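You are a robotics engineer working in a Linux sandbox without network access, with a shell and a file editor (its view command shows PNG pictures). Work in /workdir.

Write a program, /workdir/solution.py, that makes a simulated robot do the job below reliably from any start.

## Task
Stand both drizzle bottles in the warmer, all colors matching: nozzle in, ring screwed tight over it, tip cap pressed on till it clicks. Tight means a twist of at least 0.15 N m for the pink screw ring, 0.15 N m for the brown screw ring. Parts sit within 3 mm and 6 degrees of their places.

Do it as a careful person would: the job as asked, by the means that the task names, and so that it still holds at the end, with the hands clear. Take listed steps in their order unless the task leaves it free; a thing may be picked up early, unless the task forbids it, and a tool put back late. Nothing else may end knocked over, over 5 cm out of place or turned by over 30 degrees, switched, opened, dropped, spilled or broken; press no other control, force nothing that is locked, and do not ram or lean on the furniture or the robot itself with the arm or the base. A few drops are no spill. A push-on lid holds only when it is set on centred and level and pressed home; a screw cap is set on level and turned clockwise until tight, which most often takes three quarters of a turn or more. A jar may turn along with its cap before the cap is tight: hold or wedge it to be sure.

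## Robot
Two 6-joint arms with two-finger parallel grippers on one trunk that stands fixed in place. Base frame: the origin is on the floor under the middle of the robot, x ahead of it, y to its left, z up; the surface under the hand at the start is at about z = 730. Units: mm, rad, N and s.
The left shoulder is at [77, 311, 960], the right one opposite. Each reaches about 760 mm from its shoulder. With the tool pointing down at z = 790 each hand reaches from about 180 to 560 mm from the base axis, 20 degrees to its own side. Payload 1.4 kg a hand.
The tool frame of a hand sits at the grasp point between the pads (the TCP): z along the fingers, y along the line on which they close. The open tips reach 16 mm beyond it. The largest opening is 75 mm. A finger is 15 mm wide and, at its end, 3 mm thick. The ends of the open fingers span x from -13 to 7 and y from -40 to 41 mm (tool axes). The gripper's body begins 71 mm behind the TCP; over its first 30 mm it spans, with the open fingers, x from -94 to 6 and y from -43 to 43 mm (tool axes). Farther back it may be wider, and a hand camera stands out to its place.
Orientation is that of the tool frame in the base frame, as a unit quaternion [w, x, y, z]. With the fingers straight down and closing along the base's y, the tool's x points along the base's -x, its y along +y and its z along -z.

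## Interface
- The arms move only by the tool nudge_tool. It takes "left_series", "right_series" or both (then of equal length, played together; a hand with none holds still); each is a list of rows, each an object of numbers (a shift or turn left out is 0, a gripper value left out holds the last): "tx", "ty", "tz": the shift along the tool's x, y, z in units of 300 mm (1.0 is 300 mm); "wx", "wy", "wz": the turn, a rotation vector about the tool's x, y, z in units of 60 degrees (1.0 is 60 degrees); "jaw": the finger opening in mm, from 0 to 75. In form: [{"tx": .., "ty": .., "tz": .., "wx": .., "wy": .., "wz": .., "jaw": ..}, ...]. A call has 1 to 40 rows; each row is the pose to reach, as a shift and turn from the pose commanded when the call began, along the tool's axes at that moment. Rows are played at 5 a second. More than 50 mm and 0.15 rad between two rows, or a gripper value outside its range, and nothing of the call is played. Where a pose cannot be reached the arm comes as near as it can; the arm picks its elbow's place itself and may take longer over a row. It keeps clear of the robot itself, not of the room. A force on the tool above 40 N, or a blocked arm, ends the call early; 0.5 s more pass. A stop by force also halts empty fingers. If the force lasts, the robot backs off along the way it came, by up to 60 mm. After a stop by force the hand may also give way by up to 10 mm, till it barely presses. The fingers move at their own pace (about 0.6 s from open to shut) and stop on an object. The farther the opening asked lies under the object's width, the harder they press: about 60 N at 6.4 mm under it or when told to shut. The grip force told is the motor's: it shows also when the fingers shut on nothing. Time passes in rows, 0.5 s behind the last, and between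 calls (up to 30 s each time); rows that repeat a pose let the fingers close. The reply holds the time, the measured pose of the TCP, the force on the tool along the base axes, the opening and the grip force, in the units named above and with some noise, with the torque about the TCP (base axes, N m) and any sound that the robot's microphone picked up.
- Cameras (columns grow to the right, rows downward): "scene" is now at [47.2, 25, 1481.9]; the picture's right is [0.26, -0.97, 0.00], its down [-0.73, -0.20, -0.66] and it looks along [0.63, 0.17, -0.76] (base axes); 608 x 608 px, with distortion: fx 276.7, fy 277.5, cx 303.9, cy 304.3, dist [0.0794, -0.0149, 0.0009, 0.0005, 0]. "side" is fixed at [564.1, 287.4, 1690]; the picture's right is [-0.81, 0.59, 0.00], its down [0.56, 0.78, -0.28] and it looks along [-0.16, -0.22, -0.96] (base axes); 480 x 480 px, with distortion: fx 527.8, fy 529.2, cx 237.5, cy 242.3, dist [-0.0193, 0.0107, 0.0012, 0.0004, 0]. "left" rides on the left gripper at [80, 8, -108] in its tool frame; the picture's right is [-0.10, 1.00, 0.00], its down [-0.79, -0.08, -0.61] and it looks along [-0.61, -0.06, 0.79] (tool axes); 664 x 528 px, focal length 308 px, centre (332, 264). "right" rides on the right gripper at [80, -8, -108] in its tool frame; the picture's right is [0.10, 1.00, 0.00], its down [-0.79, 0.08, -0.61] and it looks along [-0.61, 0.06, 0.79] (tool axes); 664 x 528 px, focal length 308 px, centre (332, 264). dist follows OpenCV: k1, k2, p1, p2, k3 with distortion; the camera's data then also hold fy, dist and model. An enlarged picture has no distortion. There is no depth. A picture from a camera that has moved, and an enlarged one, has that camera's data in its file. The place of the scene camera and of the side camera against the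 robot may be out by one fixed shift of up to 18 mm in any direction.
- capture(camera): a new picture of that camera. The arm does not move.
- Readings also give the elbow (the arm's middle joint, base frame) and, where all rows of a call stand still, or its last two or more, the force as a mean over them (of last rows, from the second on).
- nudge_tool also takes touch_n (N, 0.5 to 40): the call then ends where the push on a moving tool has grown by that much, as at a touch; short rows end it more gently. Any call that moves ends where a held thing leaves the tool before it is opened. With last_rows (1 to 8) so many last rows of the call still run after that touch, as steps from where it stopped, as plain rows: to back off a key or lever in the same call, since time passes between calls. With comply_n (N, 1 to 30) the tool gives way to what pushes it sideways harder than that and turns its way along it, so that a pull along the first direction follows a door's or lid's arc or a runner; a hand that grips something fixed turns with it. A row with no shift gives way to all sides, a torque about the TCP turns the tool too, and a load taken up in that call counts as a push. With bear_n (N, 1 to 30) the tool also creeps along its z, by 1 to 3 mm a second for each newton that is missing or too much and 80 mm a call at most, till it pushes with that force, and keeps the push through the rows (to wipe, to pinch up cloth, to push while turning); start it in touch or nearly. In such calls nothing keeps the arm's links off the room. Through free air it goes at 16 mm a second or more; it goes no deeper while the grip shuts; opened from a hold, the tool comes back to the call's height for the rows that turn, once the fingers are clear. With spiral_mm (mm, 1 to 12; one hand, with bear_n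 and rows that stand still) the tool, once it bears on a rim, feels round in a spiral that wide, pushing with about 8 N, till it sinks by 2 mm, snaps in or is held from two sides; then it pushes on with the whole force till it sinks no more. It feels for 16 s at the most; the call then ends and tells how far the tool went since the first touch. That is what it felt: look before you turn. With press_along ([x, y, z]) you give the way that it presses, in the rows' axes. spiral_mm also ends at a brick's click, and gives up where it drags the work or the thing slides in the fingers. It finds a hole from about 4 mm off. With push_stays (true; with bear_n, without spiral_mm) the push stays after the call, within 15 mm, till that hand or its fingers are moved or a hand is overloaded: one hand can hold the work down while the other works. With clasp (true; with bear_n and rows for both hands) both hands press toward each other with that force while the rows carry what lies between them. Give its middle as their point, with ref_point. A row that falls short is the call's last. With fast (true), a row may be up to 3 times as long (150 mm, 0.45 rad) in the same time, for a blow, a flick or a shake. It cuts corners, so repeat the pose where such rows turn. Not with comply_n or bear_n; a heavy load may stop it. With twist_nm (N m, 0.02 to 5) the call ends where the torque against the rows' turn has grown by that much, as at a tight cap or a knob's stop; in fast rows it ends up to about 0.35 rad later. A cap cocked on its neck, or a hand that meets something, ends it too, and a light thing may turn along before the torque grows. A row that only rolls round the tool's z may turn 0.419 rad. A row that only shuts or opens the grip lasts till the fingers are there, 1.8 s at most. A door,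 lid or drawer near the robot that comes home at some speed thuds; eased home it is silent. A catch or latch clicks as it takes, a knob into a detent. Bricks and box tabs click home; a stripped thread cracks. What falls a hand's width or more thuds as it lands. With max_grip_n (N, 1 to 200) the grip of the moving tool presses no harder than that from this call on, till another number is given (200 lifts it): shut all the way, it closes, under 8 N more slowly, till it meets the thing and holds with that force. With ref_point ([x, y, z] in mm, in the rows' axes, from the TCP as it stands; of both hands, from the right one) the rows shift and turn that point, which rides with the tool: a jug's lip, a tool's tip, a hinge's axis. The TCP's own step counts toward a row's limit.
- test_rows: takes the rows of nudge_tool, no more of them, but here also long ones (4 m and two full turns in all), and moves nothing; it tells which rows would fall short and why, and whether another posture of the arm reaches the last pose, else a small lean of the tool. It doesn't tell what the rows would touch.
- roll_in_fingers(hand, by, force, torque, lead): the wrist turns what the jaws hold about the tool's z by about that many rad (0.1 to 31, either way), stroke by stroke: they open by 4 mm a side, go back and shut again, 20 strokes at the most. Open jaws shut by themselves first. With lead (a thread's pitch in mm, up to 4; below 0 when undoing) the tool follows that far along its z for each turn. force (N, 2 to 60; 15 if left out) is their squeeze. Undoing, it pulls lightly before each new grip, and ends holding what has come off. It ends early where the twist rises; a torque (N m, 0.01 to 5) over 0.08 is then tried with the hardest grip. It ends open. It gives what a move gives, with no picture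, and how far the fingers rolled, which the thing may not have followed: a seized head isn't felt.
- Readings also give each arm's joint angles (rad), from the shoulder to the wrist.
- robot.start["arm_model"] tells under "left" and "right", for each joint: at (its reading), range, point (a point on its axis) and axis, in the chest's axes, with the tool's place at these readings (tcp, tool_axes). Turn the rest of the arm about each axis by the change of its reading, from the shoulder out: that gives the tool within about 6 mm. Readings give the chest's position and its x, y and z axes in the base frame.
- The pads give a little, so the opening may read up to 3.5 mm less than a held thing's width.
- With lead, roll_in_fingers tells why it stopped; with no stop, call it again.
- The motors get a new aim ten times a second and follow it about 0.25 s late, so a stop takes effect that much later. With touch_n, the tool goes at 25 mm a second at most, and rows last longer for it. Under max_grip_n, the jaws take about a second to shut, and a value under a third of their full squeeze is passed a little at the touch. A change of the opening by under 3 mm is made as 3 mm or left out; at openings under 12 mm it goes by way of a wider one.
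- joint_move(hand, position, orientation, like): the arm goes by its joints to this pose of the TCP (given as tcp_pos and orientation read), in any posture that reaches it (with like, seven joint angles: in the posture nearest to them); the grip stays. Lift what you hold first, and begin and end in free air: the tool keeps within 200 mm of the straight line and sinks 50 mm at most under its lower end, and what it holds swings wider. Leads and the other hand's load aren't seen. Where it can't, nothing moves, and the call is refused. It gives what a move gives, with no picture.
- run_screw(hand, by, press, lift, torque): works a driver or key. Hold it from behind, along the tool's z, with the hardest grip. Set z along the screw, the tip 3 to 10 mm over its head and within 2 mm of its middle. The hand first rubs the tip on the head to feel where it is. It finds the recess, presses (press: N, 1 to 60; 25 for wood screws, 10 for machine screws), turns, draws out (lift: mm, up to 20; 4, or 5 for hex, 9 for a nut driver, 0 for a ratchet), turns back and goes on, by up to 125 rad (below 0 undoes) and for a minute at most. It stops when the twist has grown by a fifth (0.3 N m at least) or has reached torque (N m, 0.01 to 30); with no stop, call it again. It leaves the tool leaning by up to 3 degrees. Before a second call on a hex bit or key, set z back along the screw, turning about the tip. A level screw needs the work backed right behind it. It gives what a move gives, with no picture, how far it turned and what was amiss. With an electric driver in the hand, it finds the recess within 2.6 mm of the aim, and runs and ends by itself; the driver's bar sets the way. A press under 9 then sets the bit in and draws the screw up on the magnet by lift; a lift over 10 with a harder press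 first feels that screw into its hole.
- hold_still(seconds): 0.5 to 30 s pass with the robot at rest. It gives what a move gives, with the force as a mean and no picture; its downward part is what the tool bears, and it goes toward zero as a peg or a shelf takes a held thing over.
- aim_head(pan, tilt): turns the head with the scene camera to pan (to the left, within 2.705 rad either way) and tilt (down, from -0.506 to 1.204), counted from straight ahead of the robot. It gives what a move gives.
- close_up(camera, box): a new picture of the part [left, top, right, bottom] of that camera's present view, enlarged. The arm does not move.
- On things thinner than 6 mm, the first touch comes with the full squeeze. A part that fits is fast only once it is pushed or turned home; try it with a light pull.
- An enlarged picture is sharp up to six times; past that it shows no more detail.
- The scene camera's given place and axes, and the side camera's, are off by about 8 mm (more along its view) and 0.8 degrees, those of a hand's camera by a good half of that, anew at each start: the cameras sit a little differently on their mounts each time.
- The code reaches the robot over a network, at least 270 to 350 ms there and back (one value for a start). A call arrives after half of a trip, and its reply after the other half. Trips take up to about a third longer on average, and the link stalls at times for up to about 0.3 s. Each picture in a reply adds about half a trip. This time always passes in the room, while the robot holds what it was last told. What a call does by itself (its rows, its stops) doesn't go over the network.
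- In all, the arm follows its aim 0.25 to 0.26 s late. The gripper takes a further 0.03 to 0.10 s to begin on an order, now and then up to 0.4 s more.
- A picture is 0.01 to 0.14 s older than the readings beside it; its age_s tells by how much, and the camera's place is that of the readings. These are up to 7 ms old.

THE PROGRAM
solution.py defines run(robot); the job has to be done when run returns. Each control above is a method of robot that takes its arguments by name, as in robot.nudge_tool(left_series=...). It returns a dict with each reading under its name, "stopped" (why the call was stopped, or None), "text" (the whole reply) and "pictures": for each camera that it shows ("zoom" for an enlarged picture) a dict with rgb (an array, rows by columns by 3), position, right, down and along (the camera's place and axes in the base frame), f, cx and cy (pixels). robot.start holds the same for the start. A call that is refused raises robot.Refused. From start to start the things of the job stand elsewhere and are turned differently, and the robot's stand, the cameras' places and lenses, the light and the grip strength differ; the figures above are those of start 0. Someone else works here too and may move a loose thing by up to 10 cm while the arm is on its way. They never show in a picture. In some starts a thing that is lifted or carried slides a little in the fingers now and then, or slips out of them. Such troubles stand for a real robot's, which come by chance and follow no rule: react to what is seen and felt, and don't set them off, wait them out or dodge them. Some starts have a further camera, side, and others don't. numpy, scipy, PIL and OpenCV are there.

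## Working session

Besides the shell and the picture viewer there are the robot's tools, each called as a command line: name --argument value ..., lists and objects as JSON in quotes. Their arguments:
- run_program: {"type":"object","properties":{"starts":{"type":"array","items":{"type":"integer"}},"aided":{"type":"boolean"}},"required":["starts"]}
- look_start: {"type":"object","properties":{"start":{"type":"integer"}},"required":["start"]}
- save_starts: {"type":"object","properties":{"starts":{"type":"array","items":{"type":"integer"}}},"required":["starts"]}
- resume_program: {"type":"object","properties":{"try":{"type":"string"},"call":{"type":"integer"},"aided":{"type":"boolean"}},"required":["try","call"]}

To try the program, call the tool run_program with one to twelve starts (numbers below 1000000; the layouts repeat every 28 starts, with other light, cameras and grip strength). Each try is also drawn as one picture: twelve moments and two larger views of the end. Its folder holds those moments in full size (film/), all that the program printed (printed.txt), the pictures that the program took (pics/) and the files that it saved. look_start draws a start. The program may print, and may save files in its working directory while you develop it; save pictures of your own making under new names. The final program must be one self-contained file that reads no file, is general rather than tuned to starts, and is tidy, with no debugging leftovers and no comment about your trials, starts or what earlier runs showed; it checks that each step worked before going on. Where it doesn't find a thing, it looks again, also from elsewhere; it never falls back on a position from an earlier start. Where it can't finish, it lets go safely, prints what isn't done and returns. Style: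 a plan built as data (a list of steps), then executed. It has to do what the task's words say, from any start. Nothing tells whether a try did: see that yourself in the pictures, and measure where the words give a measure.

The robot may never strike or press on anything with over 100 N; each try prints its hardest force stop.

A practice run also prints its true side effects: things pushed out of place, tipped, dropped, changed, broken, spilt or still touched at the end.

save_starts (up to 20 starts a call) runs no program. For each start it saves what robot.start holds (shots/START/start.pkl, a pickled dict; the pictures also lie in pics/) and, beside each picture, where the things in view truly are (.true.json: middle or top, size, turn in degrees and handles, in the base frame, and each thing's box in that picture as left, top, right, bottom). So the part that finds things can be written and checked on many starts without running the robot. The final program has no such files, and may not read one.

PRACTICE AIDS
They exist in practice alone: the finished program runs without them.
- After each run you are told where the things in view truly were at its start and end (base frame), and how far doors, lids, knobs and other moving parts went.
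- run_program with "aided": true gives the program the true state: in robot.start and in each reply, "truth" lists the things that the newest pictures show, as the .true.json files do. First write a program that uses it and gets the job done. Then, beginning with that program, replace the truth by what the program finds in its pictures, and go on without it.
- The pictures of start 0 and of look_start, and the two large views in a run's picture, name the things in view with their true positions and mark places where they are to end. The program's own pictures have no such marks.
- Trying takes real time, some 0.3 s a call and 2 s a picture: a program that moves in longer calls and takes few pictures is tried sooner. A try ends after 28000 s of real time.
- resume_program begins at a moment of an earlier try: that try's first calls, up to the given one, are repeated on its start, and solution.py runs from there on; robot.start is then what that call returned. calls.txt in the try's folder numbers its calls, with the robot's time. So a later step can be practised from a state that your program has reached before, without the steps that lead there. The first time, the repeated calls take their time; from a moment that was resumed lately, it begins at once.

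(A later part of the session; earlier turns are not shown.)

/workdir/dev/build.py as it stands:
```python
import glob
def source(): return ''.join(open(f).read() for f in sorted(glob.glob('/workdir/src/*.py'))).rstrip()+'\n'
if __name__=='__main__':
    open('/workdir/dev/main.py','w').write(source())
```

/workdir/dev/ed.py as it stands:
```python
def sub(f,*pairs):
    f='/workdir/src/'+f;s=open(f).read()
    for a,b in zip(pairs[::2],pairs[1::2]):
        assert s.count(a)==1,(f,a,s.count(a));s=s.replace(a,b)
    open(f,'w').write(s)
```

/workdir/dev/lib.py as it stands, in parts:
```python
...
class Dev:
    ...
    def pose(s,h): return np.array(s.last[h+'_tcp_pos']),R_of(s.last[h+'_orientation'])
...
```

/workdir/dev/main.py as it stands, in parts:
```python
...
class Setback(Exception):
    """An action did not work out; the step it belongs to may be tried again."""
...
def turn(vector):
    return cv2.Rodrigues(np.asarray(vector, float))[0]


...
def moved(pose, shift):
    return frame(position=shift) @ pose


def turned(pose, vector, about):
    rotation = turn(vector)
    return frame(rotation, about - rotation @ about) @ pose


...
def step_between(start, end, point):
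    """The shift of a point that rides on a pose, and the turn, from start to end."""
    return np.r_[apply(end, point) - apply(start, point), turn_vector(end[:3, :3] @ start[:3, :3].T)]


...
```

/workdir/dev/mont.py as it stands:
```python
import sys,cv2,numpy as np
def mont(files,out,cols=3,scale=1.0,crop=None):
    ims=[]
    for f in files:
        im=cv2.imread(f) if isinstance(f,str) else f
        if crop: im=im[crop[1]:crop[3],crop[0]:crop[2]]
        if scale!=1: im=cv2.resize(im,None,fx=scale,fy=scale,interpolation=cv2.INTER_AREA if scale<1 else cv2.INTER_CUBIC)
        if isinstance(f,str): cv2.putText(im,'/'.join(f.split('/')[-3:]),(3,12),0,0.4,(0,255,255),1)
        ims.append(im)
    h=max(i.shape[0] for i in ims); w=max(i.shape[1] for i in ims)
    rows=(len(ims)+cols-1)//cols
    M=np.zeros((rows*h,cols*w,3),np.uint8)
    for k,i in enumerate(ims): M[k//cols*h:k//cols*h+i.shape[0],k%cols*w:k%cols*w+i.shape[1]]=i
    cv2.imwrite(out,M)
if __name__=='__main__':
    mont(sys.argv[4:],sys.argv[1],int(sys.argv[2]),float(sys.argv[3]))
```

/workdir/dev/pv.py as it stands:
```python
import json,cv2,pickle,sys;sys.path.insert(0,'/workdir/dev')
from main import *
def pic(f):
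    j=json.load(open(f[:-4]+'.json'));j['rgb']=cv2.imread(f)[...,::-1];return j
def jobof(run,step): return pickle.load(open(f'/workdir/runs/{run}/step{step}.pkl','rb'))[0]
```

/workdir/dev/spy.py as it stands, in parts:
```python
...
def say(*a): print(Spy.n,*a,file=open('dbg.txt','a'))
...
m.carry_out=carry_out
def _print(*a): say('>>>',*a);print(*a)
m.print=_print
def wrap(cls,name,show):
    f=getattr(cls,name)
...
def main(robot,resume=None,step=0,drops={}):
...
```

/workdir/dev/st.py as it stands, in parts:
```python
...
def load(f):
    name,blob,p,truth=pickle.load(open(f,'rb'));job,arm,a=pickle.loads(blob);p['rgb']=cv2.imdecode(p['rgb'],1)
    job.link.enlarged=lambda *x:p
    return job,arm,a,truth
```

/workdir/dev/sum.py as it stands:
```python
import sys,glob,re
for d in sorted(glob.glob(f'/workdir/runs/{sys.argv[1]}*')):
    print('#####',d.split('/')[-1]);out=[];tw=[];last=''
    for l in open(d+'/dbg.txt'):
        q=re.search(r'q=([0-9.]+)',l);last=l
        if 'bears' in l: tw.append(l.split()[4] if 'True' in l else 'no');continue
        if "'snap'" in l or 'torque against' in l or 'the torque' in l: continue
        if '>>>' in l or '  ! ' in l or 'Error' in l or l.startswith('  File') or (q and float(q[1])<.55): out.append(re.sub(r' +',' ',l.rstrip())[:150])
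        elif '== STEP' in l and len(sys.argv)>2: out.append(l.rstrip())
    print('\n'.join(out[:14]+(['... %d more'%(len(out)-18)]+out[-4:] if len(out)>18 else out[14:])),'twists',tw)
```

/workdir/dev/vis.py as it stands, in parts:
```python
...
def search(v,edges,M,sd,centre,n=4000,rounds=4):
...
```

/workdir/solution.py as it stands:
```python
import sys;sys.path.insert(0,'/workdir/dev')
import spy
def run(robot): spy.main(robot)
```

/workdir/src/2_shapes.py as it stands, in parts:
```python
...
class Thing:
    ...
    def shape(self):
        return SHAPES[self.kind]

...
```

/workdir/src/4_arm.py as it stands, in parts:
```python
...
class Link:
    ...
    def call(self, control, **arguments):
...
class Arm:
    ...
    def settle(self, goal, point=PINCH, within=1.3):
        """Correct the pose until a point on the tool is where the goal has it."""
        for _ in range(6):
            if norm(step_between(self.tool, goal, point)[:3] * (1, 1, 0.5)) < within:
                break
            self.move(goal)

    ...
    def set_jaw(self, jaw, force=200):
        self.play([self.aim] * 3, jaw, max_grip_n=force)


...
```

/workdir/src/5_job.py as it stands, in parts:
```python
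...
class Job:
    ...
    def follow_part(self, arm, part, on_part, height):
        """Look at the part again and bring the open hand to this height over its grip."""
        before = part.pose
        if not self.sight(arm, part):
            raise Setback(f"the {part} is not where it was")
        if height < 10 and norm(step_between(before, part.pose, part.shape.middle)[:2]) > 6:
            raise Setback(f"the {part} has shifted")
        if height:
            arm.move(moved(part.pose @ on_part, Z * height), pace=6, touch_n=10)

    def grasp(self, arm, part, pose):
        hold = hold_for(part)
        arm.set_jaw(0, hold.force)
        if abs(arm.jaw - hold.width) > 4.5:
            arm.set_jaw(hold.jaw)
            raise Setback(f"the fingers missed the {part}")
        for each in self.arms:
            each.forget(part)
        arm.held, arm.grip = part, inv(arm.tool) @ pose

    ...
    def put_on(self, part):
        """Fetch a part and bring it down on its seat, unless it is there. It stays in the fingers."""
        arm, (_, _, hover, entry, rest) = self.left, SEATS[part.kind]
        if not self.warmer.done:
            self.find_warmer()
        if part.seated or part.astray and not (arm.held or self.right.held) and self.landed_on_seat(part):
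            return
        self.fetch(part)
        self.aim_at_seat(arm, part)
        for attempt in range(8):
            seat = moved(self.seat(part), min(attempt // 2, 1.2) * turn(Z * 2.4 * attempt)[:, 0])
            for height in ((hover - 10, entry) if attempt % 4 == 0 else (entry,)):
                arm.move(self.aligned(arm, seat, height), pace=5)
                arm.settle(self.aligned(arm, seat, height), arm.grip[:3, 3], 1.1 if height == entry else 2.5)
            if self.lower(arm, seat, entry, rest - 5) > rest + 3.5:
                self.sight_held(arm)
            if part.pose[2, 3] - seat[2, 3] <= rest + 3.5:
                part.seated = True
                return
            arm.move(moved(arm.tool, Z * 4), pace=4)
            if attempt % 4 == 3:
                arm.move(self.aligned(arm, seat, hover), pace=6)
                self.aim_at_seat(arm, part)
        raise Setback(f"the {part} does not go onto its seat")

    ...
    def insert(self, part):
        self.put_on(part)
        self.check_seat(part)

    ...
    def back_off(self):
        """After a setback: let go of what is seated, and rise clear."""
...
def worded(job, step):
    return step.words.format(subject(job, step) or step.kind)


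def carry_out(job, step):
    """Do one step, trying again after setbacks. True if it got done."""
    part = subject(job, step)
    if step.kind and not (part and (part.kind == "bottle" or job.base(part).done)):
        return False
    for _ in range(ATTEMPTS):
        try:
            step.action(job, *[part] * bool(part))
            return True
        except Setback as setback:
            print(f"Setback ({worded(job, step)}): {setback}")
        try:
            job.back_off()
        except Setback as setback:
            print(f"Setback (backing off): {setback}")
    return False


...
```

```bash
cd /workdir && tail -12 runs/020_start24/dbg.txt | cut -c1-160; for s in 18 19 4; do tail -2 runs/020_start$s/dbg.txt | head -1| cut -c1-160; done; for s in 18 19; do n=$(grep -m1 "fingers missed" runs/020_start$s/dbg.txt | cut -d' ' -f1); awk -v a=$n '{n=$1+0} n>=a-8 && n<=a+14' runs/020_start$s/dbg.txt | sed 's/  */ /g' | grep -v best_grip | cut -c1-170; done;  n=$(grep -m1 "out of the left" runs/020_start27/dbg.txt | cut -d' ' -f1); awk -v a=$n '{n=$1+0} n>=a-5 && n<=a+1' runs/020_start27/dbg.txt | sed 's/  */ /g' | cut -c1-170
```

```text
    r=f(s,*a,**k);say('  ',name,*show(s,r,*a));return r
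  File "/workdir/dev/main.py", line 1028, in locate
    if self.sight(arm, thing, either_way=thing.astray and thing.kind in ("ring", "cap")):
       ~~~~~~~~~~^^^^^^^^^^^^^^^^^^^^^^^^^^^^^^^^^^^^^^^^^^^^^^^^^^^^^^^^^^^^^^^^^^^^^^^
  File "/workdir/dev/spy.py", line 100, in g
    try: return f(s,arm,*a,**k)
                ~^^^^^^^^^^^^^^
  File "/workdir/dev/main.py", line 1045, in sight
    guesses = [thing.pose] + [turned(thing.pose, thing.pose[:3, 0] * np.pi, thing.middle)] * either_way
                             ~~~~~~~~~~~~~~~~~~~~~~~~~~~~~~~~~~~~~~~~~~~~~~~~~~~~~~~~~~~~~~^~~~~~~~~~~~
TypeError: can't multiply sequence by non-int of type 'numpy.bool'

TypeError: can't multiply sequence by non-int of type 'numpy.bool'
TypeError: can't multiply sequence by non-int of type 'numpy.bool'
TypeError: can't multiply sequence by non-int of type 'numpy.bool'
101 fit pink nozzle (sight<follow_part) q=0.88 n=213 at [523.6 -28.9 735.1] moved [ 0.1 0.1 -0.1] [-0.9 0.1 -0. ] lean 1.0
107 settle [ 2.9 -1.5 3.7] -> [ 3. -1.4 5.3] [-0.3 -0.6 -0. ] in 6
109 >>> Setback (put the pink nozzle in its bottle): the fingers missed the pink nozzle
114 fit pink nozzle (sight<locate) q=0.95 n=184 at [522.6 -29.8 735.6] moved [-1.5 1.2 2.6] [-0.8 0.1 0. ] lean 0.8
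114 locate left pink nozzle [522.7 -29.3 757.1] lean 0 true pink nozzle: [535.0, -18.0, 755.0] yaw 90.0 tilt 0 z [734.0, 777.0]
116 fit pink nozzle (sight<follow_part) q=0.95 n=185 at [523.3 -28.1 734.8] moved [ 0.6 1.6 -0.7] [-0.9 -0. 0. ] lean 0.9
118 fit pink nozzle (sight<follow_part) q=0.94 n=207 at [523.3 -27.1 734.4] moved [ 0. 0.8 -0.4] [-0.9 0.1 0. ] lean 0.9
120 fit pink nozzle (sight<follow_part) q=0.88 n=215 at [523.5 -26.7 734.4] moved [ 0.1 0.2 -0. ] [-0.8 0. 0. ] lean 0.8
121 settle [ 0.7 0. -5.9] -> [ 0.4 -0.1 -1.4] [-0.1 -0. 0.1] in 1
122 grasp left pink nozzle 16.8 21.5 tilt 25 askew -2 true pink nozzle: [535.0, -18.0, 756.0] yaw 90.0 tilt 0 z [734.0, 777.0]
129 fit pink nozzle (sight<follow_part) q=0.92 n=190 at [513.5 -62.5 734.5] moved [ 0.3 1.9 -0.4] [-0.7 -0.1 0. ] lean 0.7
131 fit pink nozzle (sight<follow_part) q=0.89 n=210 at [513.1 -62. 734. ] moved [-0.4 0.3 -0.6] [-0.5 -0.1 0. ] lean 0.5
133 fit pink nozzle (sight<follow_part) q=0.89 n=216 at [512.6 -61.8 733.8] moved [-0.5 0. -0.4] [-0.4 -0.1 -0. ] lean 0.4
134 settle [-1.3 1.8 -6.6] -> [-0.7 0.8 -0.7] [-0.2 -0. -0. ] in 1
136 >>> Setback (put the pink nozzle in its bottle): the fingers missed the pink nozzle
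141 fit pink nozzle (sight<locate) q=0.94 n=184 at [515.4 -63.2 736.3] moved [-1.7 1.5 3.3] [-0.3 -0.2 0. ] lean 0.3
141 locate left pink nozzle [515. -62.9 758.5] lean 0 true pink nozzle: [522.0, -65.0, 755.0] yaw 83.0 tilt 0 z [734.0, 777.0]
143 fit pink nozzle (sight<follow_part) q=0.91 n=189 at [514.1 -63.1 735.2] moved [-0.9 0. -1.6] [-0.5 -0.1 -0. ] lean 0.5
145 fit pink nozzle (sight<follow_part) q=0.92 n=210 at [514. -62.9 734.9] moved [-0.1 0. -0.2] [-0.4 -0.1 -0. ] lean 0.5
147 fit pink nozzle (sight<follow_part) q=0.90 n=216 at [513.8 -62.4 734.2] moved [-0.3 0.4 -0.6] [-0.4 -0.1 0. ] lean 0.4
148 settle [-0.3 0.7 -5.5] -> [-0.3 -0.4 0.9] [-0. 0. -0.] in 1
149 grasp left pink nozzle 16.7 22.7 tilt 25 askew -4 true pink nozzle: [523.0, -65.0, 755.0] yaw 84.0 tilt 0 z [734.0, 777.0]
115 fit pink bottle (sight<check_seat) q=0.80 n=143 at [524.4 100.6 738.7] moved [-0.3 -0.1 0.5] [-0.7 -0.2 -0.5] lean 0.8
115 fits_seat pink nozzle True [ 0.1 0.3 -0.4] lean 1.0
115 == END True true pink nozzle: [523.0, 109.0, 860.0] yaw 95.0 tilt 0 z [839.0, 882.0] offsets [ -0.4 1.5 4.5 -17.1 -32.8 -53. ] [0. 0. 0. 0. 0. 0.]
115 == kept step7
115 == STEP 7 put the brown nozzle in its bottle t=190
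115 best_grip left brown nozzle 5.8 tilt 20
118 fit brown nozzle (sight<locate) q=0.94 n=185 at [474.6 -66. 735.2] moved [-0.9 0.9 2.2] [-0.8 0. -0. ] lean 0.8
118 locate left brown nozzle [474.7 -65.5 756.6] lean 0 true brown nozzle: [476.0, -56.0, 755.0] yaw 89.0 tilt 0 z [734.0, 777.0]
118 best_grip left brown nozzle 5.8 tilt 20
120 fit brown nozzle (sight<follow_part) q=0.01 n=181 at [472.8 -65.6 732. ] moved [-2.3 0.1 -2.9] [-0.5 -1. -0. ] lean 1.1
120 fit brown nozzle (sight<follow_part) q=0.88 n=144 at [503. -75.5 735.4] moved [28.3 -9.7 0.5] [-0.8 -0. 0. ] lean 0.8
120 >>> Setback (put the brown nozzle in its bottle): a pose is out of the left arm's reach
121 best_grip left brown nozzle 5.5 tilt 25
```

```bash
cd /workdir && sed -n 134,136p runs/020_start19/calls.txt | tr '\n' ';'; sed -n 148,149p runs/020_start19/calls.txt| tr '\n' ';'; echo; cat > dev/k.py <<'EOF'
from pv import *
np.set_printoptions(precision=1,suppress=True,linewidth=200)
def moves(run):
    f=open(f'/workdir/runs/{run}/moves.pkl','rb');out=[]
    while True:
        try: out.append(pickle.load(f))
        except EOFError: return out
if __name__=='__main__':
  for m in moves('020_start18'):
    if 98<=m['call']<=107: print(m['call'],m['by'][:6],'goal-q0',(m['goal']-m['q0'])*1e3,'a1-goal',(m['a1']-m['goal'])*1e3,'goal-q1',(m['goal']-m['q1'])*1e3)
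  print(m['lead']*1e3)
EOF
python3 dev/k.py; cp dev/k.py dev/mvs.py; python3 dev/mont.py /tmp/a.png 3 0.55 runs/020_start18/fits/101_pink_nozzle.jpg runs/020_start19/fits/133_pink_nozzle.jpg runs/020_start19/fits/147_pink_nozzle.jpg
```

```text
134 229.3 s nudge_tool;135 231.2 s nudge_tool;136 232.8 s nudge_tool;148 254.1 s nudge_tool;149 256.5 s nudge_tool;
98 follow goal-q0 [ -0.4  19.4  78.2 -83.9  -4.9  -0.1] a1-goal [  3.7  11.4  15.6 -11.7   2.9   5.5] goal-q1 [ -0.1  -2.5 -14.1  -0.8  -3.   -2.1]
100 follow goal-q0 [ -1.1   4.6  57.4 -79.6  -4.1  -2.7] a1-goal [  3.6  10.7  14.1 -11.9  -7.3   3.4] goal-q1 [ -1.  -13.4  -2.    0.8  -2.1  -2.7]
102 settle goal-q0 [ -1.6  -8.6   4.9 -11.2  -3.   -3. ] a1-goal [ -3.8 -17.4  13.5 -11.7  -7.9  -5.2] goal-q1 [  2.3  -4.1 -18.3   9.2  -1.4   3.9]
103 settle goal-q0 [  2.3  -4.1 -18.3   9.2  -1.4   3.9] a1-goal [ -1.4 -18.7 -11.1   9.2  -8.3   6.2] goal-q1 [ 2.9  6.1  8.3 -6.1  2.4 -1.1]
104 settle goal-q0 [ 2.9  6.1  8.3 -6.1  2.4 -1.1] a1-goal [  4.4   9.3  12.5 -10.7   5.9   5.1] goal-q1 [-0.6 -0.9  2.   4.8 -1.7 -1.1]
105 settle goal-q0 [-0.6 -0.9  2.   4.8 -1.7 -1.1] a1-goal [ 3.7  8.4 13.1  8.2 -7.8  4.1] goal-q1 [ -1.3  -2.1 -19.    1.9   1.9  -1. ]
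106 settle goal-q0 [ -1.3  -2.1 -19.    1.9   1.9  -1. ] a1-goal [ 2.4 -6.  -9.9  8.8 -5.9  3.1] goal-q1 [  0.5   4.5  18.1 -16.4   2.   -1. ]
107 settle goal-q0 [  0.5   4.5  18.1 -16.4   2.   -1. ] a1-goal [ 2.9  9.  12.1 -9.5  5.5  2.2] goal-q1 [ -0.8  -2.6 -14.    5.2   0.4  -1.1]
[[ -5.6 -19.   -7.7  -7.6  -6.   -4. ]
 [  4.7  14.7   8.6   9.    6.6   6.5]]
```

```bash
cd /workdir && cat > dev/k.py <<'EOF'
import re,glob,numpy as np,collections
rows=[]
for f in glob.glob('/workdir/runs/0[12][07]_*/dbg.txt'):
    for l in open(f):
        m=re.search(r'settle \[(.*?)\] -> \[(.*?)\].* in (\d+)',l)
        if m: rows.append((f.split('/')[-2],np.array(m[1].split(),float),np.array(m[2].split(),float),int(m[3])))
print(len(rows),sorted(collections.Counter(r[3] for r in rows).items()))
for r in rows:
    if r[3]>=6: print(r[0],r[2],end='; ')
EOF
python3 dev/k.py; python3 dev/sum.py 020 | grep -v -E "File|All done|Error" | cut -c1-140
```

```text
699 [(0, 392), (1, 152), (2, 63), (3, 46), (4, 12), (5, 9), (6, 25)]
017_start10 [ 0.8  0.6 -0.5]; 020_start23 [ 0.6  0.7 -0.1]; 020_start4 [-1.4  1.9 -3.2]; 020_start4 [-0.2 -1.5  1.8]; 020_start4 [-0.6  0.2 -0.5]; 017_start7 [-1.3  0.7  0. ]; 017_start9 [-0.9  0.7  0.2]; 017_start9 [-0.5  0.1 -2.7]; 020_start20 [0.4 1.3 0. ]; 020_start20 [ 2.5 -1.2  2.6]; 020_start20 [-0.2  0.1 -0.6]; 020_start21 [-1.3  2.8 -4.4]; 020_start21 [ 2.3 -0.   0.7]; 017_start12 [ 0.   2.4 -1.9]; 017_start12 [ 1.2 -0.7  1.6]; 017_start11 [ 1.2 -0.5  1.6]; 017_start6 [-0.4  0.2 -0.3]; 020_start18 [ 3.  -1.4  5.3]; 020_start27 [ 0.2 -0.3 -0.4]; 020_start27 [ 1.3 -0.4  0.1]; 017_start8 [ 1.   0.5 -0.1]; 017_start8 [-0.8  0.1 -0.4]; 020_start19 [-2.3  0.6  0.4]; 020_start19 [ 2.5 -1.2  1.5]; 017_start5 [-0.7 -1.2  0.3]; ##### 020_start18
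109 >>> Setback (put the pink nozzle in its bottle): the fingers missed the pink nozzle
##### 020_start19
136 >>> Setback (put the pink nozzle in its bottle): the fingers missed the pink nozzle
##### 020_start20
##### 020_start21
92 fit pink nozzle (sight<follow_part) q=0.04 n=183 at [513.4 -31. 730.5] moved [-9.1 -6.7 -4.3] [-0.3 0.9 -0. ] lean 1.0
92 fit pink nozzle (sight<follow_part) q=0.09 n=171 at [519.3 -33.7 744.2] moved [-3.6 -9.7 9.5] [ 0.3 -0.2 -0. ] lean 0.4
92 >>> Setback (put the pink nozzle in its bottle): the pink nozzle is not where it was
##### 020_start22
##### 020_start23
##### 020_start24
##### 020_start25
143 fit pink bottle (sight<check_seat) q=0.53 n=229 at [484.5 207.1 741.1] moved [-2.9 0.6 3.3] [ 0. 0.1 -1.3] lean 0.1
##### 020_start26
94 fit pink nozzle (sight<follow_part) q=0.04 n=187 at [517.3 -54.8 735.9] moved [-2. -4.7 0.8] [-0.2 0.1 0. ] lean 0.2
94 fit pink nozzle (sight<follow_part) q=0.03 n=190 at [523.2 -52.7 737.5] moved [ 4.4 -2.8 2.4] [0.5 1.5 0. ] lean 1.6
94 >>> Setback (put the pink nozzle in its bottle): the pink nozzle is not where it was
##### 020_start27
120 fit brown nozzle (sight<follow_part) q=0.01 n=181 at [472.8 -65.6 732. ] moved [-2.3 0.1 -2.9] [-0.5 -1. -0. ] lean 1.1
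120 >>> Setback (put the brown nozzle in its bottle): a pose is out of the left arm's reach
##### 020_start3
##### 020_start4
```

```bash
cd /workdir && cat > /tmp/e4.py <<'EOF'
import sys;sys.path.insert(0,'/workdir/dev')
from ed import sub
sub('4_arm.py','''        """Correct the pose until a point on the tool is where the goal has it."""
        for _ in range(6):
            if norm(step_between(self.tool, goal, point)[:3] * (1, 1, 0.5)) < within:
                break
''','''        """Correct the pose until a point on the tool is about where the goal has it; ask less with each try."""
        for tries in range(14):
            if norm(step_between(self.tool, goal, point)[:3] * (1, 1, 0.5)) < within + 0.15 * max(tries - 2, 0):
                break
''')
sub('5_job.py',
'''        guesses = [thing.pose] + [turned(thing.pose, thing.pose[:3, 0] * np.pi, thing.middle)] * either_way
''','''        guesses = [thing.pose, turned(thing.pose, thing.pose[:3, 0] * np.pi, thing.middle)][:2 if either_way else 1]
''',
'''        if height < 10 and norm(step_between(before, part.pose, part.shape.middle)[:2]) > 6:''',
'''        if norm(step_between(before, part.pose, part.shape.middle)[:2]) > 6 + 0.4 * height:''',
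'''        if abs(arm.jaw - hold.width) > 4.5:
            arm.set_jaw(hold.jaw)
            raise Setback(f"the fingers missed the {part}")
''','''        if arm.jaw > hold.width + 1:
            self.link.call("hold_still", seconds=0.7)
        width = arm.jaw
        if abs(width - hold.width) > 4.5:
            arm.set_jaw(hold.jaw)
            raise Setback(f"the fingers missed the {part} and shut to {width:.0f} mm")
''',
'''def carry_out(job, step):''','''def attempt(words, action, *arguments):
    """Run an action. Whatever goes wrong in it is told, and must not keep the robot from letting go."""
    try:
        action(*arguments)
    except Exception as setback:
        print(f"{type(setback).__name__} ({words}): {setback}")
        return False
    return True


def carry_out(job, step):''',
'''        try:
            step.action(job, *[part] * bool(part))
            return True
        except Setback as setback:
            print(f"Setback ({worded(job, step)}): {setback}")
        try:
            job.back_off()
        except Setback as setback:
            print(f"Setback (backing off): {setback}")
''','''        if attempt(worded(job, step), step.action, job, *([part] if part else [])):
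            return True
        attempt("back off", job.back_off)
''',
'''        for attempt in range(8):
            seat = moved(self.seat(part), min(attempt // 2, 1.2) * turn(Z * 2.4 * attempt)[:, 0])
            for height in ((hover - 10, entry) if attempt % 4 == 0 else (entry,)):''',
'''        for tries in range(8):
            seat = moved(self.seat(part), min(tries // 2, 1.2) * turn(Z * 2.4 * tries)[:, 0])
            for height in ((hover - 10, entry) if tries % 4 == 0 else (entry,)):''',
'if attempt % 4 == 3:','if tries % 4 == 3:')
s=open('/workdir/dev/spy.py').read()
s=s.replace("def _print(*a): say('>>>',*a);print(*a)","""def _print(*a):
    say('>>>',*a);print(*a)
    if sys.exc_info()[0] not in(None,m.Setback): say(traceback.format_exc())""")
open('/workdir/dev/spy.py','w').write(s)
open('/workdir/solution.py','w').write('''import sys;sys.path.insert(0,'/workdir/dev')
import spy
def run(robot): spy.main(robot,drops={'pink bottle':.45,'brown bottle':.3,'brown nozzle':.45,'pink nozzle':.35,'pink ring':.45,'brown ring':.35,'pink cap':.45,'brown cap':.3})
''')
EOF
python3 /tmp/e4.py && python3 dev/build.py && python3 -c "import sys;sys.path.insert(0,'dev');import spy"
cat > dev/dr.py <<'EOF'
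import sys,glob,re
for d in sorted(glob.glob(f'/workdir/runs/{sys.argv[1]}*')):
    print('##',d.split('/')[-1]);last=None;on=False;cnt={}
    for l in open(d+'/dbg.txt'):
        l=re.sub(r' +',' ',re.sub(r'Setback \(.*?\)','',l.rstrip()));l=re.sub(r' z \[.*?\]','',l)
        if 'DROP' in l or 'slipped' in l: on=True
        if '== END True' in l: on=False
        if 'slipped' in l: continue
        if '>>>' in l or 'Error' in l or on and re.search(r'DROP|locate (left|right)|righting| survey ',l) and ' fit ' not in l:
            l=re.sub(r'true \w+ \w+:','true',l);k=re.sub(r'[-\d. ]+','',l);cnt[k]=cnt.get(k,0)+1
            if cnt[k]<=3: print(l[:130])
EOF
```

```text
(no output)
```

run_program --starts '[5,19,24]' --aided true

```text
start 5: the program ran to its end; ended at 1984 s after 934 calls; force stops 0; side effects: none; picture: runs/021_start5/film.png
truly, at the start (base frame, mm): bottle warmer middle [476.0, 122.0, 752.0], turned 162.0 degrees; pink drizzle bottle middle [502.0, 349.0, 788.0], turned -68.0 degrees; pink nozzle middle [515.0, -20.0, 755.0], turned 95.0 degrees; brown drizzle bottle middle [476.0, 424.0, 788.0], turned -68.0 degrees; brown nozzle middle [460.0, -85.0, 755.0], turned 95.0 degrees; pink screw ring middle [465.0, -145.0, 742.0], turned 95.0 degrees; pink tip cap middle [522.0, -80.0, 745.0], turned 95.0 degrees; brown screw ring middle [455.0, -25.0, 742.0], turned 95.0 degrees; brown tip cap middle [525.0, -140.0, 745.0], turned 95.0 degrees; nozzle tray middle [490.0, -83.0, 735.0], turned -85.0 degrees; bottle tray middle [486.0, 386.0, 735.0], turned -68.0 degrees
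truly, at the end (base frame, mm): bottle warmer middle [476.0, 122.0, 752.0], turned 161.0 degrees; pink drizzle bottle middle [519.0, 107.0, 792.0], turned -111.0 degrees; pink nozzle middle [519.0, 107.0, 860.0], turned 109.0 degrees; brown drizzle bottle middle [434.0, 136.0, 792.0], turned -110.0 degrees; brown nozzle middle [434.0, 136.0, 860.0], turned -30.0 degrees; pink screw ring middle [519.0, 107.0, 844.0], turned 105.0 degrees; pink tip cap middle [340.0, -9.0, 741.0], turned -42.0 degrees; brown screw ring middle [434.0, 136.0, 844.0], turned 100.0 degrees; brown tip cap middle [434.0, 136.0, 876.0], turned 106.0 degrees; bottle tray middle [486.0, 386.0, 735.0], turned -68.0 degrees; nozzle tray middle [483.0, -77.0, 735.0], turned -86.0 degrees
Setback (stand the pink bottle in its pocket): the pink bottle has slipped out of the fingers
Setback (stand the brown bottle in its pocket): the brown bottle has slipped out of the fingers
Setback (put the pink nozzle in its bottle): the pink nozzle has slipped out of the fingers
Setback (put the brown nozzle in its bottle): the brown nozzle has slipped out of the fingers
Setback (screw the pink ring tight): the pink ring has slipped out of the fingers
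Setback (screw the brown ring tight): the brown ring has slipped out of the fingers
Setback (press the pink cap on): the pink cap has slipped out of the fingers
Setback (press the pink cap on): the pink cap is not where it was
Setback (press the pink cap on): the pink cap is not where it was
Setback (press the pink cap on): the pink cap is not where it was
Setback (press the pink cap on): the pink cap is not where it was
Setback (press the brown cap on): the brown cap has slipped out of the fingers
Setback (press the brown cap on): the fingers missed the brown cap and shut to 0 mm
Setback (press the pink cap on): the pink cap is not where it was
Setback (press the pink cap on): the pink cap is not where it was
Setback (press the pink cap on): the pink cap is not where it was
Setback (press the pink cap on): the pink cap is not where it was
Setback (press the pink cap on): the pink cap is not where it was
Not done: press the pink cap on

start 19: the program ran to its end; ended at 1394 s after 658 calls; force stops 0; side effects: none; picture: runs/021_start19/film.png
truly, at the start (base frame, mm): bottle warmer middle [489.0, 122.0, 752.0], turned -69.0 degrees; pink drizzle bottle middle [507.0, 323.0, 788.0], turned -84.0 degrees; pink nozzle middle [521.0, -63.0, 755.0], turned 93.0 degrees; brown drizzle bottle middle [504.0, 403.0, 788.0], turned -84.0 degrees; brown nozzle middle [465.0, -127.0, 755.0], turned 93.0 degrees; pink screw ring middle [468.0, -187.0, 742.0], turned 93.0 degrees; pink tip cap middle [527.0, -123.0, 745.0], turned 93.0 degrees; brown screw ring middle [461.0, -67.0, 742.0], turned 93.0 degrees; brown tip cap middle [528.0, -183.0, 745.0], turned 93.0 degrees; bottle tray middle [503.0, 363.0, 735.0], turned -84.0 degrees; nozzle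 tray middle [495.0, -125.0, 735.0], turned -87.0 degrees
truly, at the end (base frame, mm): bottle warmer middle [489.0, 122.0, 752.0], turned -69.0 degrees; pink drizzle bottle middle [474.0, 165.0, 792.0], turned -69.0 degrees; pink nozzle middle [202.0, 185.0, 740.0], turned 83.0 degrees; brown drizzle bottle middle [505.0, 79.0, 792.0], turned 110.0 degrees; brown nozzle middle [505.0, 80.0, 860.0], turned -177.0 degrees; pink screw ring middle [468.0, -187.0, 742.0], turned 93.0 degrees; pink tip cap middle [527.0, -124.0, 745.0], turned 93.0 degrees; brown screw ring middle [313.0, -8.0, 738.0], turned 91.0 degrees; brown tip cap middle [528.0, -184.0, 745.0], turned 93.0 degrees; nozzle tray middle [495.0, -125.0, 735.0], turned -87.0 degrees
: the pink nozzle does not come to rest on the table
KeyError (screw the brown ring tight): 'left_mean force'
Setback (screw the brown ring tight): a pose is out of the left arm's reach
Setback (screw the brown ring tight): nudge_tool was refused: row 1 steps farther than a row can; nothing moved
Setback (screw the brown ring tight): a pose is out of the left arm's reach
KeyError (screw the brown ring tight): 'left_mean force'
KeyError (take the hands clear): 'left_mean force'
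Setback (take the hands clear): the pink nozzle does not come to rest on the table
Setback (take the hands clear): the pink nozzle does not come to rest on the table
KeyError (take the hands clear): 'left_mean force'
Setback (take the hands clear): the pink nozzle does not come to rest on the table
Setback (put the pink nozzle in its bottle): the pink nozzle does not come to rest on the table
Setback (put the pink nozzle in its bottle): the pink nozzle has slipped out of the fingers
Setback (put the pink nozzle in its bottle): the fingers missed the pink nozzle and shut to 0 mm
Setback (put the pink nozzle in its bottle): the fingers missed the pink nozzle and shut to 0 mm
Setback (put the pink nozzle in its bottle): the pink nozzle is not seen from the left hand
Setback (screw the brown ring tight): the fingers missed the brown ring and shut to 0 mm
Setback (screw the brown ring tight): nudge_tool was refused: row 12 steps farther than a row can; nothing moved
Setback (screw the brown ring tight): nudge_tool was refused: row 12 steps farther than a row can; nothing moved
Setback (screw the brown ring tight): nudge_tool was refused: row 12 steps farther than a row can; nothing moved
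Setback (screw the brown ring tight): nudge_tool was refused: row 12 steps farther than a row can; nothing moved
Setback (take the hands clear): nudge_tool was refused: row 12 steps farther than a row can; nothing moved
Setback (take the hands clear): nudge_tool was refused: row 12 steps farther than a row can; nothing moved
Setback (take the hands clear): nudge_tool was refused: row 12 steps farther than a row can; nothing moved
Setback (take the hands clear): nudge_tool was refused: row 12 steps farther than a row can; nothing moved
Setback (take the hands clear): nudge_tool was refused: row 12 steps farther than a row can; nothing moved
Not done: put the pink nozzle in its bottle; screw the brown ring tight; screw the pink ring tight; press the brown cap on; press the pink cap on; take the hands clear

start 24: the program ran to its end; ended at 2115 s after 980 calls; force stops 0; side effects: none; picture: runs/021_start24/film.png
truly, at the start (base frame, mm): bottle warmer middle [514.0, 87.0, 752.0], turned -165.0 degrees; pink drizzle bottle middle [530.0, 247.0, 788.0], turned -84.0 degrees; pink nozzle middle [520.0, -132.0, 755.0], turned 100.0 degrees; brown drizzle bottle middle [527.0, 327.0, 788.0], turned -84.0 degrees; brown nozzle middle [472.0, -202.0, 755.0], turned 100.0 degrees; pink screw ring middle [482.0, -261.0, 742.0], turned 100.0 degrees; pink tip cap middle [533.0, -191.0, 745.0], turned 100.0 degrees; brown screw ring middle [461.0, -143.0, 742.0], turned 100.0 degrees; brown tip cap middle [541.0, -251.0, 745.0], turned 100.0 degrees; nozzle tray middle [501.0, -197.0, 735.0], turned -80.0 degrees; bottle tray middle [526.0, 287.0, 735.0], turned -84.0 degrees
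truly, at the end (base frame, mm): bottle warmer middle [514.0, 87.0, 752.0], turned -165.0 degrees; pink drizzle bottle middle [552.0, 166.0, 781.0], turned -75.0 degrees; pink nozzle middle [520.0, -132.0, 755.0], turned 100.0 degrees; brown drizzle bottle middle [471.0, 75.0, 792.0], turned -75.0 degrees; brown nozzle middle [472.0, 75.0, 860.0], turned 80.0 degrees; pink screw ring middle [482.0, -261.0, 742.0], turned 100.0 degrees; pink tip cap middle [533.0, -191.0, 745.0], turned 100.0 degrees; brown screw ring middle [471.0, 75.0, 844.0], turned 109.0 degrees; brown tip cap middle [471.0, 75.0, 876.0], turned -46.0 degrees; nozzle tray middle [501.0, -197.0, 735.0], turned -80.0 degrees; bottle tray middle [530.0, 301.0, 735.0], turned -75.0 degrees
Setback (stand the pink bottle in its pocket): the pink bottle has slipped out of the fingers
Setback (stand the pink bottle in its pocket): not found: pink bottle
Setback (stand the pink bottle in its pocket): not found: pink bottle
Setback (stand the pink bottle in its pocket): not found: pink bottle
Setback (stand the pink bottle in its pocket): not found: pink bottle
Setback (stand the brown bottle in its pocket): the brown bottle has slipped out of the fingers
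Setback (put the brown nozzle in its bottle): the brown nozzle has slipped out of the fingers
Setback (screw the brown ring tight): the brown ring has slipped out of the fingers
Setback (press the brown cap on): the brown cap has slipped out of the fingers
Setback (stand the pink bottle in its pocket): not found: pink bottle
Setback (stand the pink bottle in its pocket): not found: pink bottle
Setback (stand the pink bottle in its pocket): not found: pink bottle
Setback (stand the pink bottle in its pocket): not found: pink bottle
Setback (stand the pink bottle in its pocket): not found: pink bottle
Not done: stand the pink bottle in its pocket; put the pink nozzle in its bottle; screw the pink ring tight; press the pink cap on
```

```bash
cd /workdir && wc -l src/*.py && cat src/1_geometry.py && cat src/2_shapes.py
```

```text
   90 src/1_geometry.py
  201 src/2_shapes.py
  265 src/3_vision.py
  364 src/4_arm.py
  705 src/5_job.py
 1625 total
"""Stand two drizzle bottles in their warmer and fit nozzle, screw ring and tip cap to each.

Things are found by colour with the head camera and then measured with the hand cameras, by
fitting their known outlines to the edges in enlarged pictures. Lengths are in mm, angles in
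rad, and a pose is a 4 x 4 matrix. The plan is at the end of the file.
"""
from collections import namedtuple
from copy import copy
from dataclasses import dataclass

import cv2
import numpy as np
from numpy.linalg import inv, norm
from scipy.ndimage import gaussian_filter1d
from scipy.spatial.transform import Rotation

TABLE_Z = 730.0
COLOURS = ("pink", "brown")
X, Y, Z = np.eye(3)
DEG = np.pi / 180


class Setback(Exception):
    """An action did not work out; the step it belongs to may be tried again."""


# ---------------------------------------------------------------------------- geometry

def unit(v):
    return v / np.maximum(norm(v, axis=-1, keepdims=True), 1e-12)


def turn(vector):
    return cv2.Rodrigues(np.asarray(vector, float))[0]


def turn_vector(matrix):
    return Rotation.from_matrix(matrix).as_rotvec()


def frame(rotation=np.eye(3), position=(0, 0, 0)):
    pose = np.eye(4)
    pose[:3, :3], pose[:3, 3] = rotation, position
    return pose


def apply(pose, points):
    return np.asarray(points, float) @ pose[:3, :3].T + pose[:3, 3]


def moved(pose, shift):
    return frame(position=shift) @ pose


def turned(pose, vector, about):
    rotation = turn(vector)
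    return frame(rotation, about - rotation @ about) @ pose


def stepped(pose, step, about):
    return moved(turned(pose, step[3:], about), step[:3])


def step_between(start, end, point):
    """The shift of a point that rides on a pose, and the turn, from start to end."""
    return np.r_[apply(end, point) - apply(start, point), turn_vector(end[:3, :3] @ start[:3, :3].T)]


def turn_onto(a, b):
    axis = np.cross(a, b)
    return unit(axis) * np.arctan2(norm(axis), a @ b)


def heading(vector):
    return np.arctan2(vector[1], vector[0])


def wrapped(angle, period=2 * np.pi):
    return (angle + period / 2) % period - period / 2


def lean(pose):
    return np.arccos(np.clip(pose[2, 2], -1, 1))


def levelled(pose, point):
    """The pose stood upright about one of its points."""
    return turned(pose, turn_onto(pose[:3, 2], Z), apply(pose, point))


# ---------------------------------------------------------------------------- shapes
# An edge sample is a row of six numbers: a point and the edge's direction there. Every shape has
# its origin in the middle of its foot, and lists the leans (degrees) at which it can rest.

def line(a, b, count, margin=0.04):
    a, b = np.array(a, float), np.array(b, float)
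    share = margin + (1 - 2 * margin) * (np.arange(count) + 0.5) / count
    return np.c_[a + share[:, None] * (b - a), np.tile(unit(b - a), (count, 1))]


def loop(corners, count):
    return np.vstack([line(corner, corners[i - 1], count) for i, corner in enumerate(corners)])


def oblong(half_x, half_y, z, x=0.0):
    return np.array([(x + a * half_x, b * half_y, z) for a, b in ((1, 1), (-1, 1), (-1, -1), (1, -1))])


def circle(radius, z, count):
    angle = np.arange(count) * 2 * np.pi / count
    cos, sin = np.cos(angle), np.sin(angle)
    return np.c_[radius * cos, radius * sin, np.full(count, z), -sin, cos, np.zeros(count)]


def box_gap(points, middle, half):
    beyond = abs(points - middle) - half
    return norm(np.maximum(beyond, 0), axis=-1) + np.minimum(beyond.max(-1), 0)


class Lathe:
    """A round part. Outline and bore are (radius, height) from the foot up; rims show as edges."""
    weight, yaws = 0.05, [0.0]

    def __init__(self, outline, rims, bore=((0, 0), (0, 1)), smooth=True, leans=(0, 90, 180)):
        self.outline, self.bore = np.array(outline, float), np.array(bore, float)
        self.smooth, self.leans = smooth, leans
        self.rims = np.vstack([circle(r, z, 12 + int(3 * r)) for r, z in rims])
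        self.radius, self.height = self.outline.max(0)
        self.middle = Z * self.height / 2
        self.pieces = [np.vstack([circle(*a, 24), circle(*b, 24)])[:, :3]
                       for a, b in zip(outline, outline[1:]) if b[1] > a[1]]
        self.heights = np.linspace(outline[0][1], self.height, 30)

    @staticmethod
    def radius_at(profile, z):
        return np.interp(z, profile[:, 1] + 1e-4 * np.arange(len(profile)), profile[:, 0], -1, -1)

    def edges(self, eye):
        found = [self.rims]
        for (r0, z0), (r1, z1) in zip(self.outline, self.outline[1:]):
            if self.smooth and z1 - z0 > 1.2:
                graze = (r0 + (r0 - r1) / (z1 - z0) * (z0 - eye[2])) / np.hypot(eye[0], eye[1])
                for side in (1, -1) if abs(graze) < 1 else ():
                    out = turn(Z * (heading(eye) + side * np.arccos(graze)))[:, 0]
                    found.append(line(r0 * out + z0 * Z, r1 * out + z1 * Z, int(z1 - z0) + 1, 0.1))
        return np.vstack(found)

    def inside(self, points):
        r, z = np.hypot(points[..., 0], points[..., 1]), points[..., 2]
        return (r < self.radius_at(self.outline, z) - 0.05) & (r > self.radius_at(self.bore, z) + 0.05)

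    def gap(self, points):
        r, z = np.hypot(points[:, :1], points[:, 1:2]), points[:, 2:]
        radii = np.interp(self.heights, self.outline[:, 1], self.outline[:, 0])
        return np.hypot(np.maximum(r - radii, 0), z - self.heights).min(1)


class Bottle:
    """A square body with rounded edges under a round shoulder and neck."""
    half, shoulder, rounding, height, radius = 24.0, 86.0, 5.3, 108.0, 32.0
    middle, weight, yaws, leans = Z * 75, 2.3, np.arange(0, 90, 22.5) * DEG, (0, 90)

    def __init__(self):
        self.neck = Lathe([(21.55, 86), (15, 93), (15, 97), (15.5, 98), (15.5, 106), (15, 106.5), (15, 108)],
                          [(15, 108), (12.4, 108), (15, 93)], [(12.4, 98), (12.4, 108.1)])
        core = self.half - self.rounding
        low, high = oblong(core, core, self.rounding), oblong(core, core, self.shoulder - self.rounding)
        self.spine = np.vstack([loop(low, 16), loop(high, 16)] + [line(a, b, 30) for a, b in zip(low, high)])
        ball = self.rounding * unit(np.mgrid[-1:2, -1:2, -1:2].reshape(3, -1).T.astype(float))
        self.pieces = [(np.vstack([low, high])[:, None] + ball).reshape(-1, 3)] + self.neck.pieces

    def body_gap(self, points):
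        half = np.array([self.half, self.half, self.shoulder / 2])
        return box_gap(points, Z * self.shoulder / 2, half - self.rounding) - self.rounding

    def edges(self, eye):
        point, along = self.spine[:, :3], self.spine[:, 3:]
        sight = eye - point
        sight -= (sight * along).sum(1, keepdims=True) * along
        graze = self.rounding / norm(sight, axis=1, keepdims=True)
        across = np.cross(along, unit(sight)) * np.sqrt(np.maximum(1 - graze ** 2, 0))
        body = np.vstack([np.c_[point + self.rounding * (side * across + graze * unit(sight)), along]
                          for side in (1, -1)])
        behind = body[:, None, :3] - np.arange(1, 9)[:, None] * unit(eye - body[:, :3])[:, None]
        return np.vstack([body[(self.body_gap(behind) > -0.15).all(1)], self.neck.edges(eye)])

    def inside(self, points):
        return (self.body_gap(points) < -0.15) | self.neck.inside(points)

    def gap(self, points):
        return np.minimum(self.body_gap(points), self.neck.gap(points))


class Warmer:
    """A block with two chamfered square pockets and, on both long sides, a label by each."""
    half_x, half_y, height, radius = 81.0, 36.0, 45.0, 89.0
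    pocket_x, mouth, pocket, chamfer_z, floor = 45.0, 27.7, 24.7, 40.0, 8.0
    middle, yaws, leans = Z * 45, np.arange(0, 180, 15) * DEG, (0,)

    def __init__(self):
        top = oblong(self.half_x, self.half_y, self.height)
        self.pieces = [np.vstack([top, top * (1, 1, 0)])]
        self.labels = {(end, side): np.array([(end * self.pocket_x + x, side * 37.2, z) for x, z in
                                              ((-19.2, 13.5), (19.2, 13.5), (19.2, 36.4), (-19.2, 36.4))])
                       for end in (1, -1) for side in (1, -1)}
        lines = [loop(label, 8) for label in self.labels.values()]
        for end in (1, -1):
            x = end * self.pocket_x
            lines += [line(top[0] * (1, end, 1), top[1] * (1, end, 1), 40, 0.01),
                      line(top[0] * (end, 1, 1), top[3] * (end, 1, 1), 14, 0.14),
                      loop(oblong(self.mouth, self.mouth, self.height, x), 12),
                      loop(oblong(self.pocket, self.pocket, self.chamfer_z, x), 8),
                      loop(oblong(self.pocket, self.pocket, self.floor, x), 6)]
        self.lines = np.vstack(lines)

    def edges(self, eye):
        return self.lines

    def inside(self, points):
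        off = np.maximum(abs(abs(points[..., 0]) - self.pocket_x), abs(points[..., 1]))
        wall = np.interp(points[..., 2], (self.chamfer_z, self.height), (self.pocket, self.mouth))
        return (self.gap(points) < -0.05) & ((off > wall + 0.05) | (points[..., 2] < self.floor - 0.05))

    def gap(self, points):
        return box_gap(points, Z * self.height / 2, (self.half_x, self.half_y, self.height / 2))


SHAPES = {
    "warmer": Warmer(),
    "bottle": Bottle(),
    "nozzle": Lathe([(9.3, 0), (10.8, 1.75), (10.8, 7.1), (15, 7.1), (15, 9.65), (9, 9.65), (9, 21.1),
                     (5.43, 27.3), (2.5, 43.3)],
                    [(9.3, 0), (10.8, 1.75), (15, 7.1), (15, 9.65), (9, 9.65), (2.5, 43.3)], leans=(0, 52, 110)),
    "ring": Lathe([(19.5, 0), (19.5, 16)], [(19.5, 0), (19.5, 16), (9.7, 16), (16.5, 0)],
                  [(16.5, -0.1), (16.5, 13), (9.7, 13), (9.7, 16.1)], smooth=False),
    "cap": Lathe([(9.5, 0), (9.5, 20.1), (8, 21.6)], [(9.5, 0), (9.5, 20.1), (8, 21.6)]),
}


def on_level(shape, pose, place):
    """The pose shifted so that the shape rests at this place's height with its middle over it."""
    lowest = apply(pose, np.vstack(shape.pieces))[:, 2].min()
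    return moved(pose, place - np.r_[apply(pose, shape.middle)[:2], lowest])


@dataclass(eq=False)
class Thing:
    kind: str
    colour: str
    pose: np.ndarray = None     # None while its place is not known
    astray: bool = False        # it may have fallen over or rolled off
    seated: bool = False        # it is on its place in the warmer or on its bottle
    done: bool = False          # and it is made fast there

    @property
    def shape(self):
        return SHAPES[self.kind]

    @property
    def middle(self):
        return apply(self.pose, self.shape.middle)

    @property
    def points(self):
        return apply(self.pose, np.vstack(self.shape.pieces))

    @property
    def upright(self):
        return lean(self.pose) < 25 * DEG

    @property
    def on_table(self):
        return self.points[:, 2].min() < TABLE_Z + 25

    def gap(self, points):
        return self.shape.gap(apply(inv(self.pose), points)).min()

    def lose(self):
        """Note that it has got away; all that is known is over which spot it last was."""
        self.pose = frame(position=np.r_[self.middle[:2], TABLE_Z])
        self.astray, self.seated = True, False

    @property
    def foot_z(self):
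        """About how high it stands: on the table, on a tray or in a pocket of the warmer."""
        return TABLE_Z + (0 if self.kind == "warmer" else Warmer.floor if self.seated else 3)

    def __str__(self):
        return f"{self.colour} {self.kind}"
```

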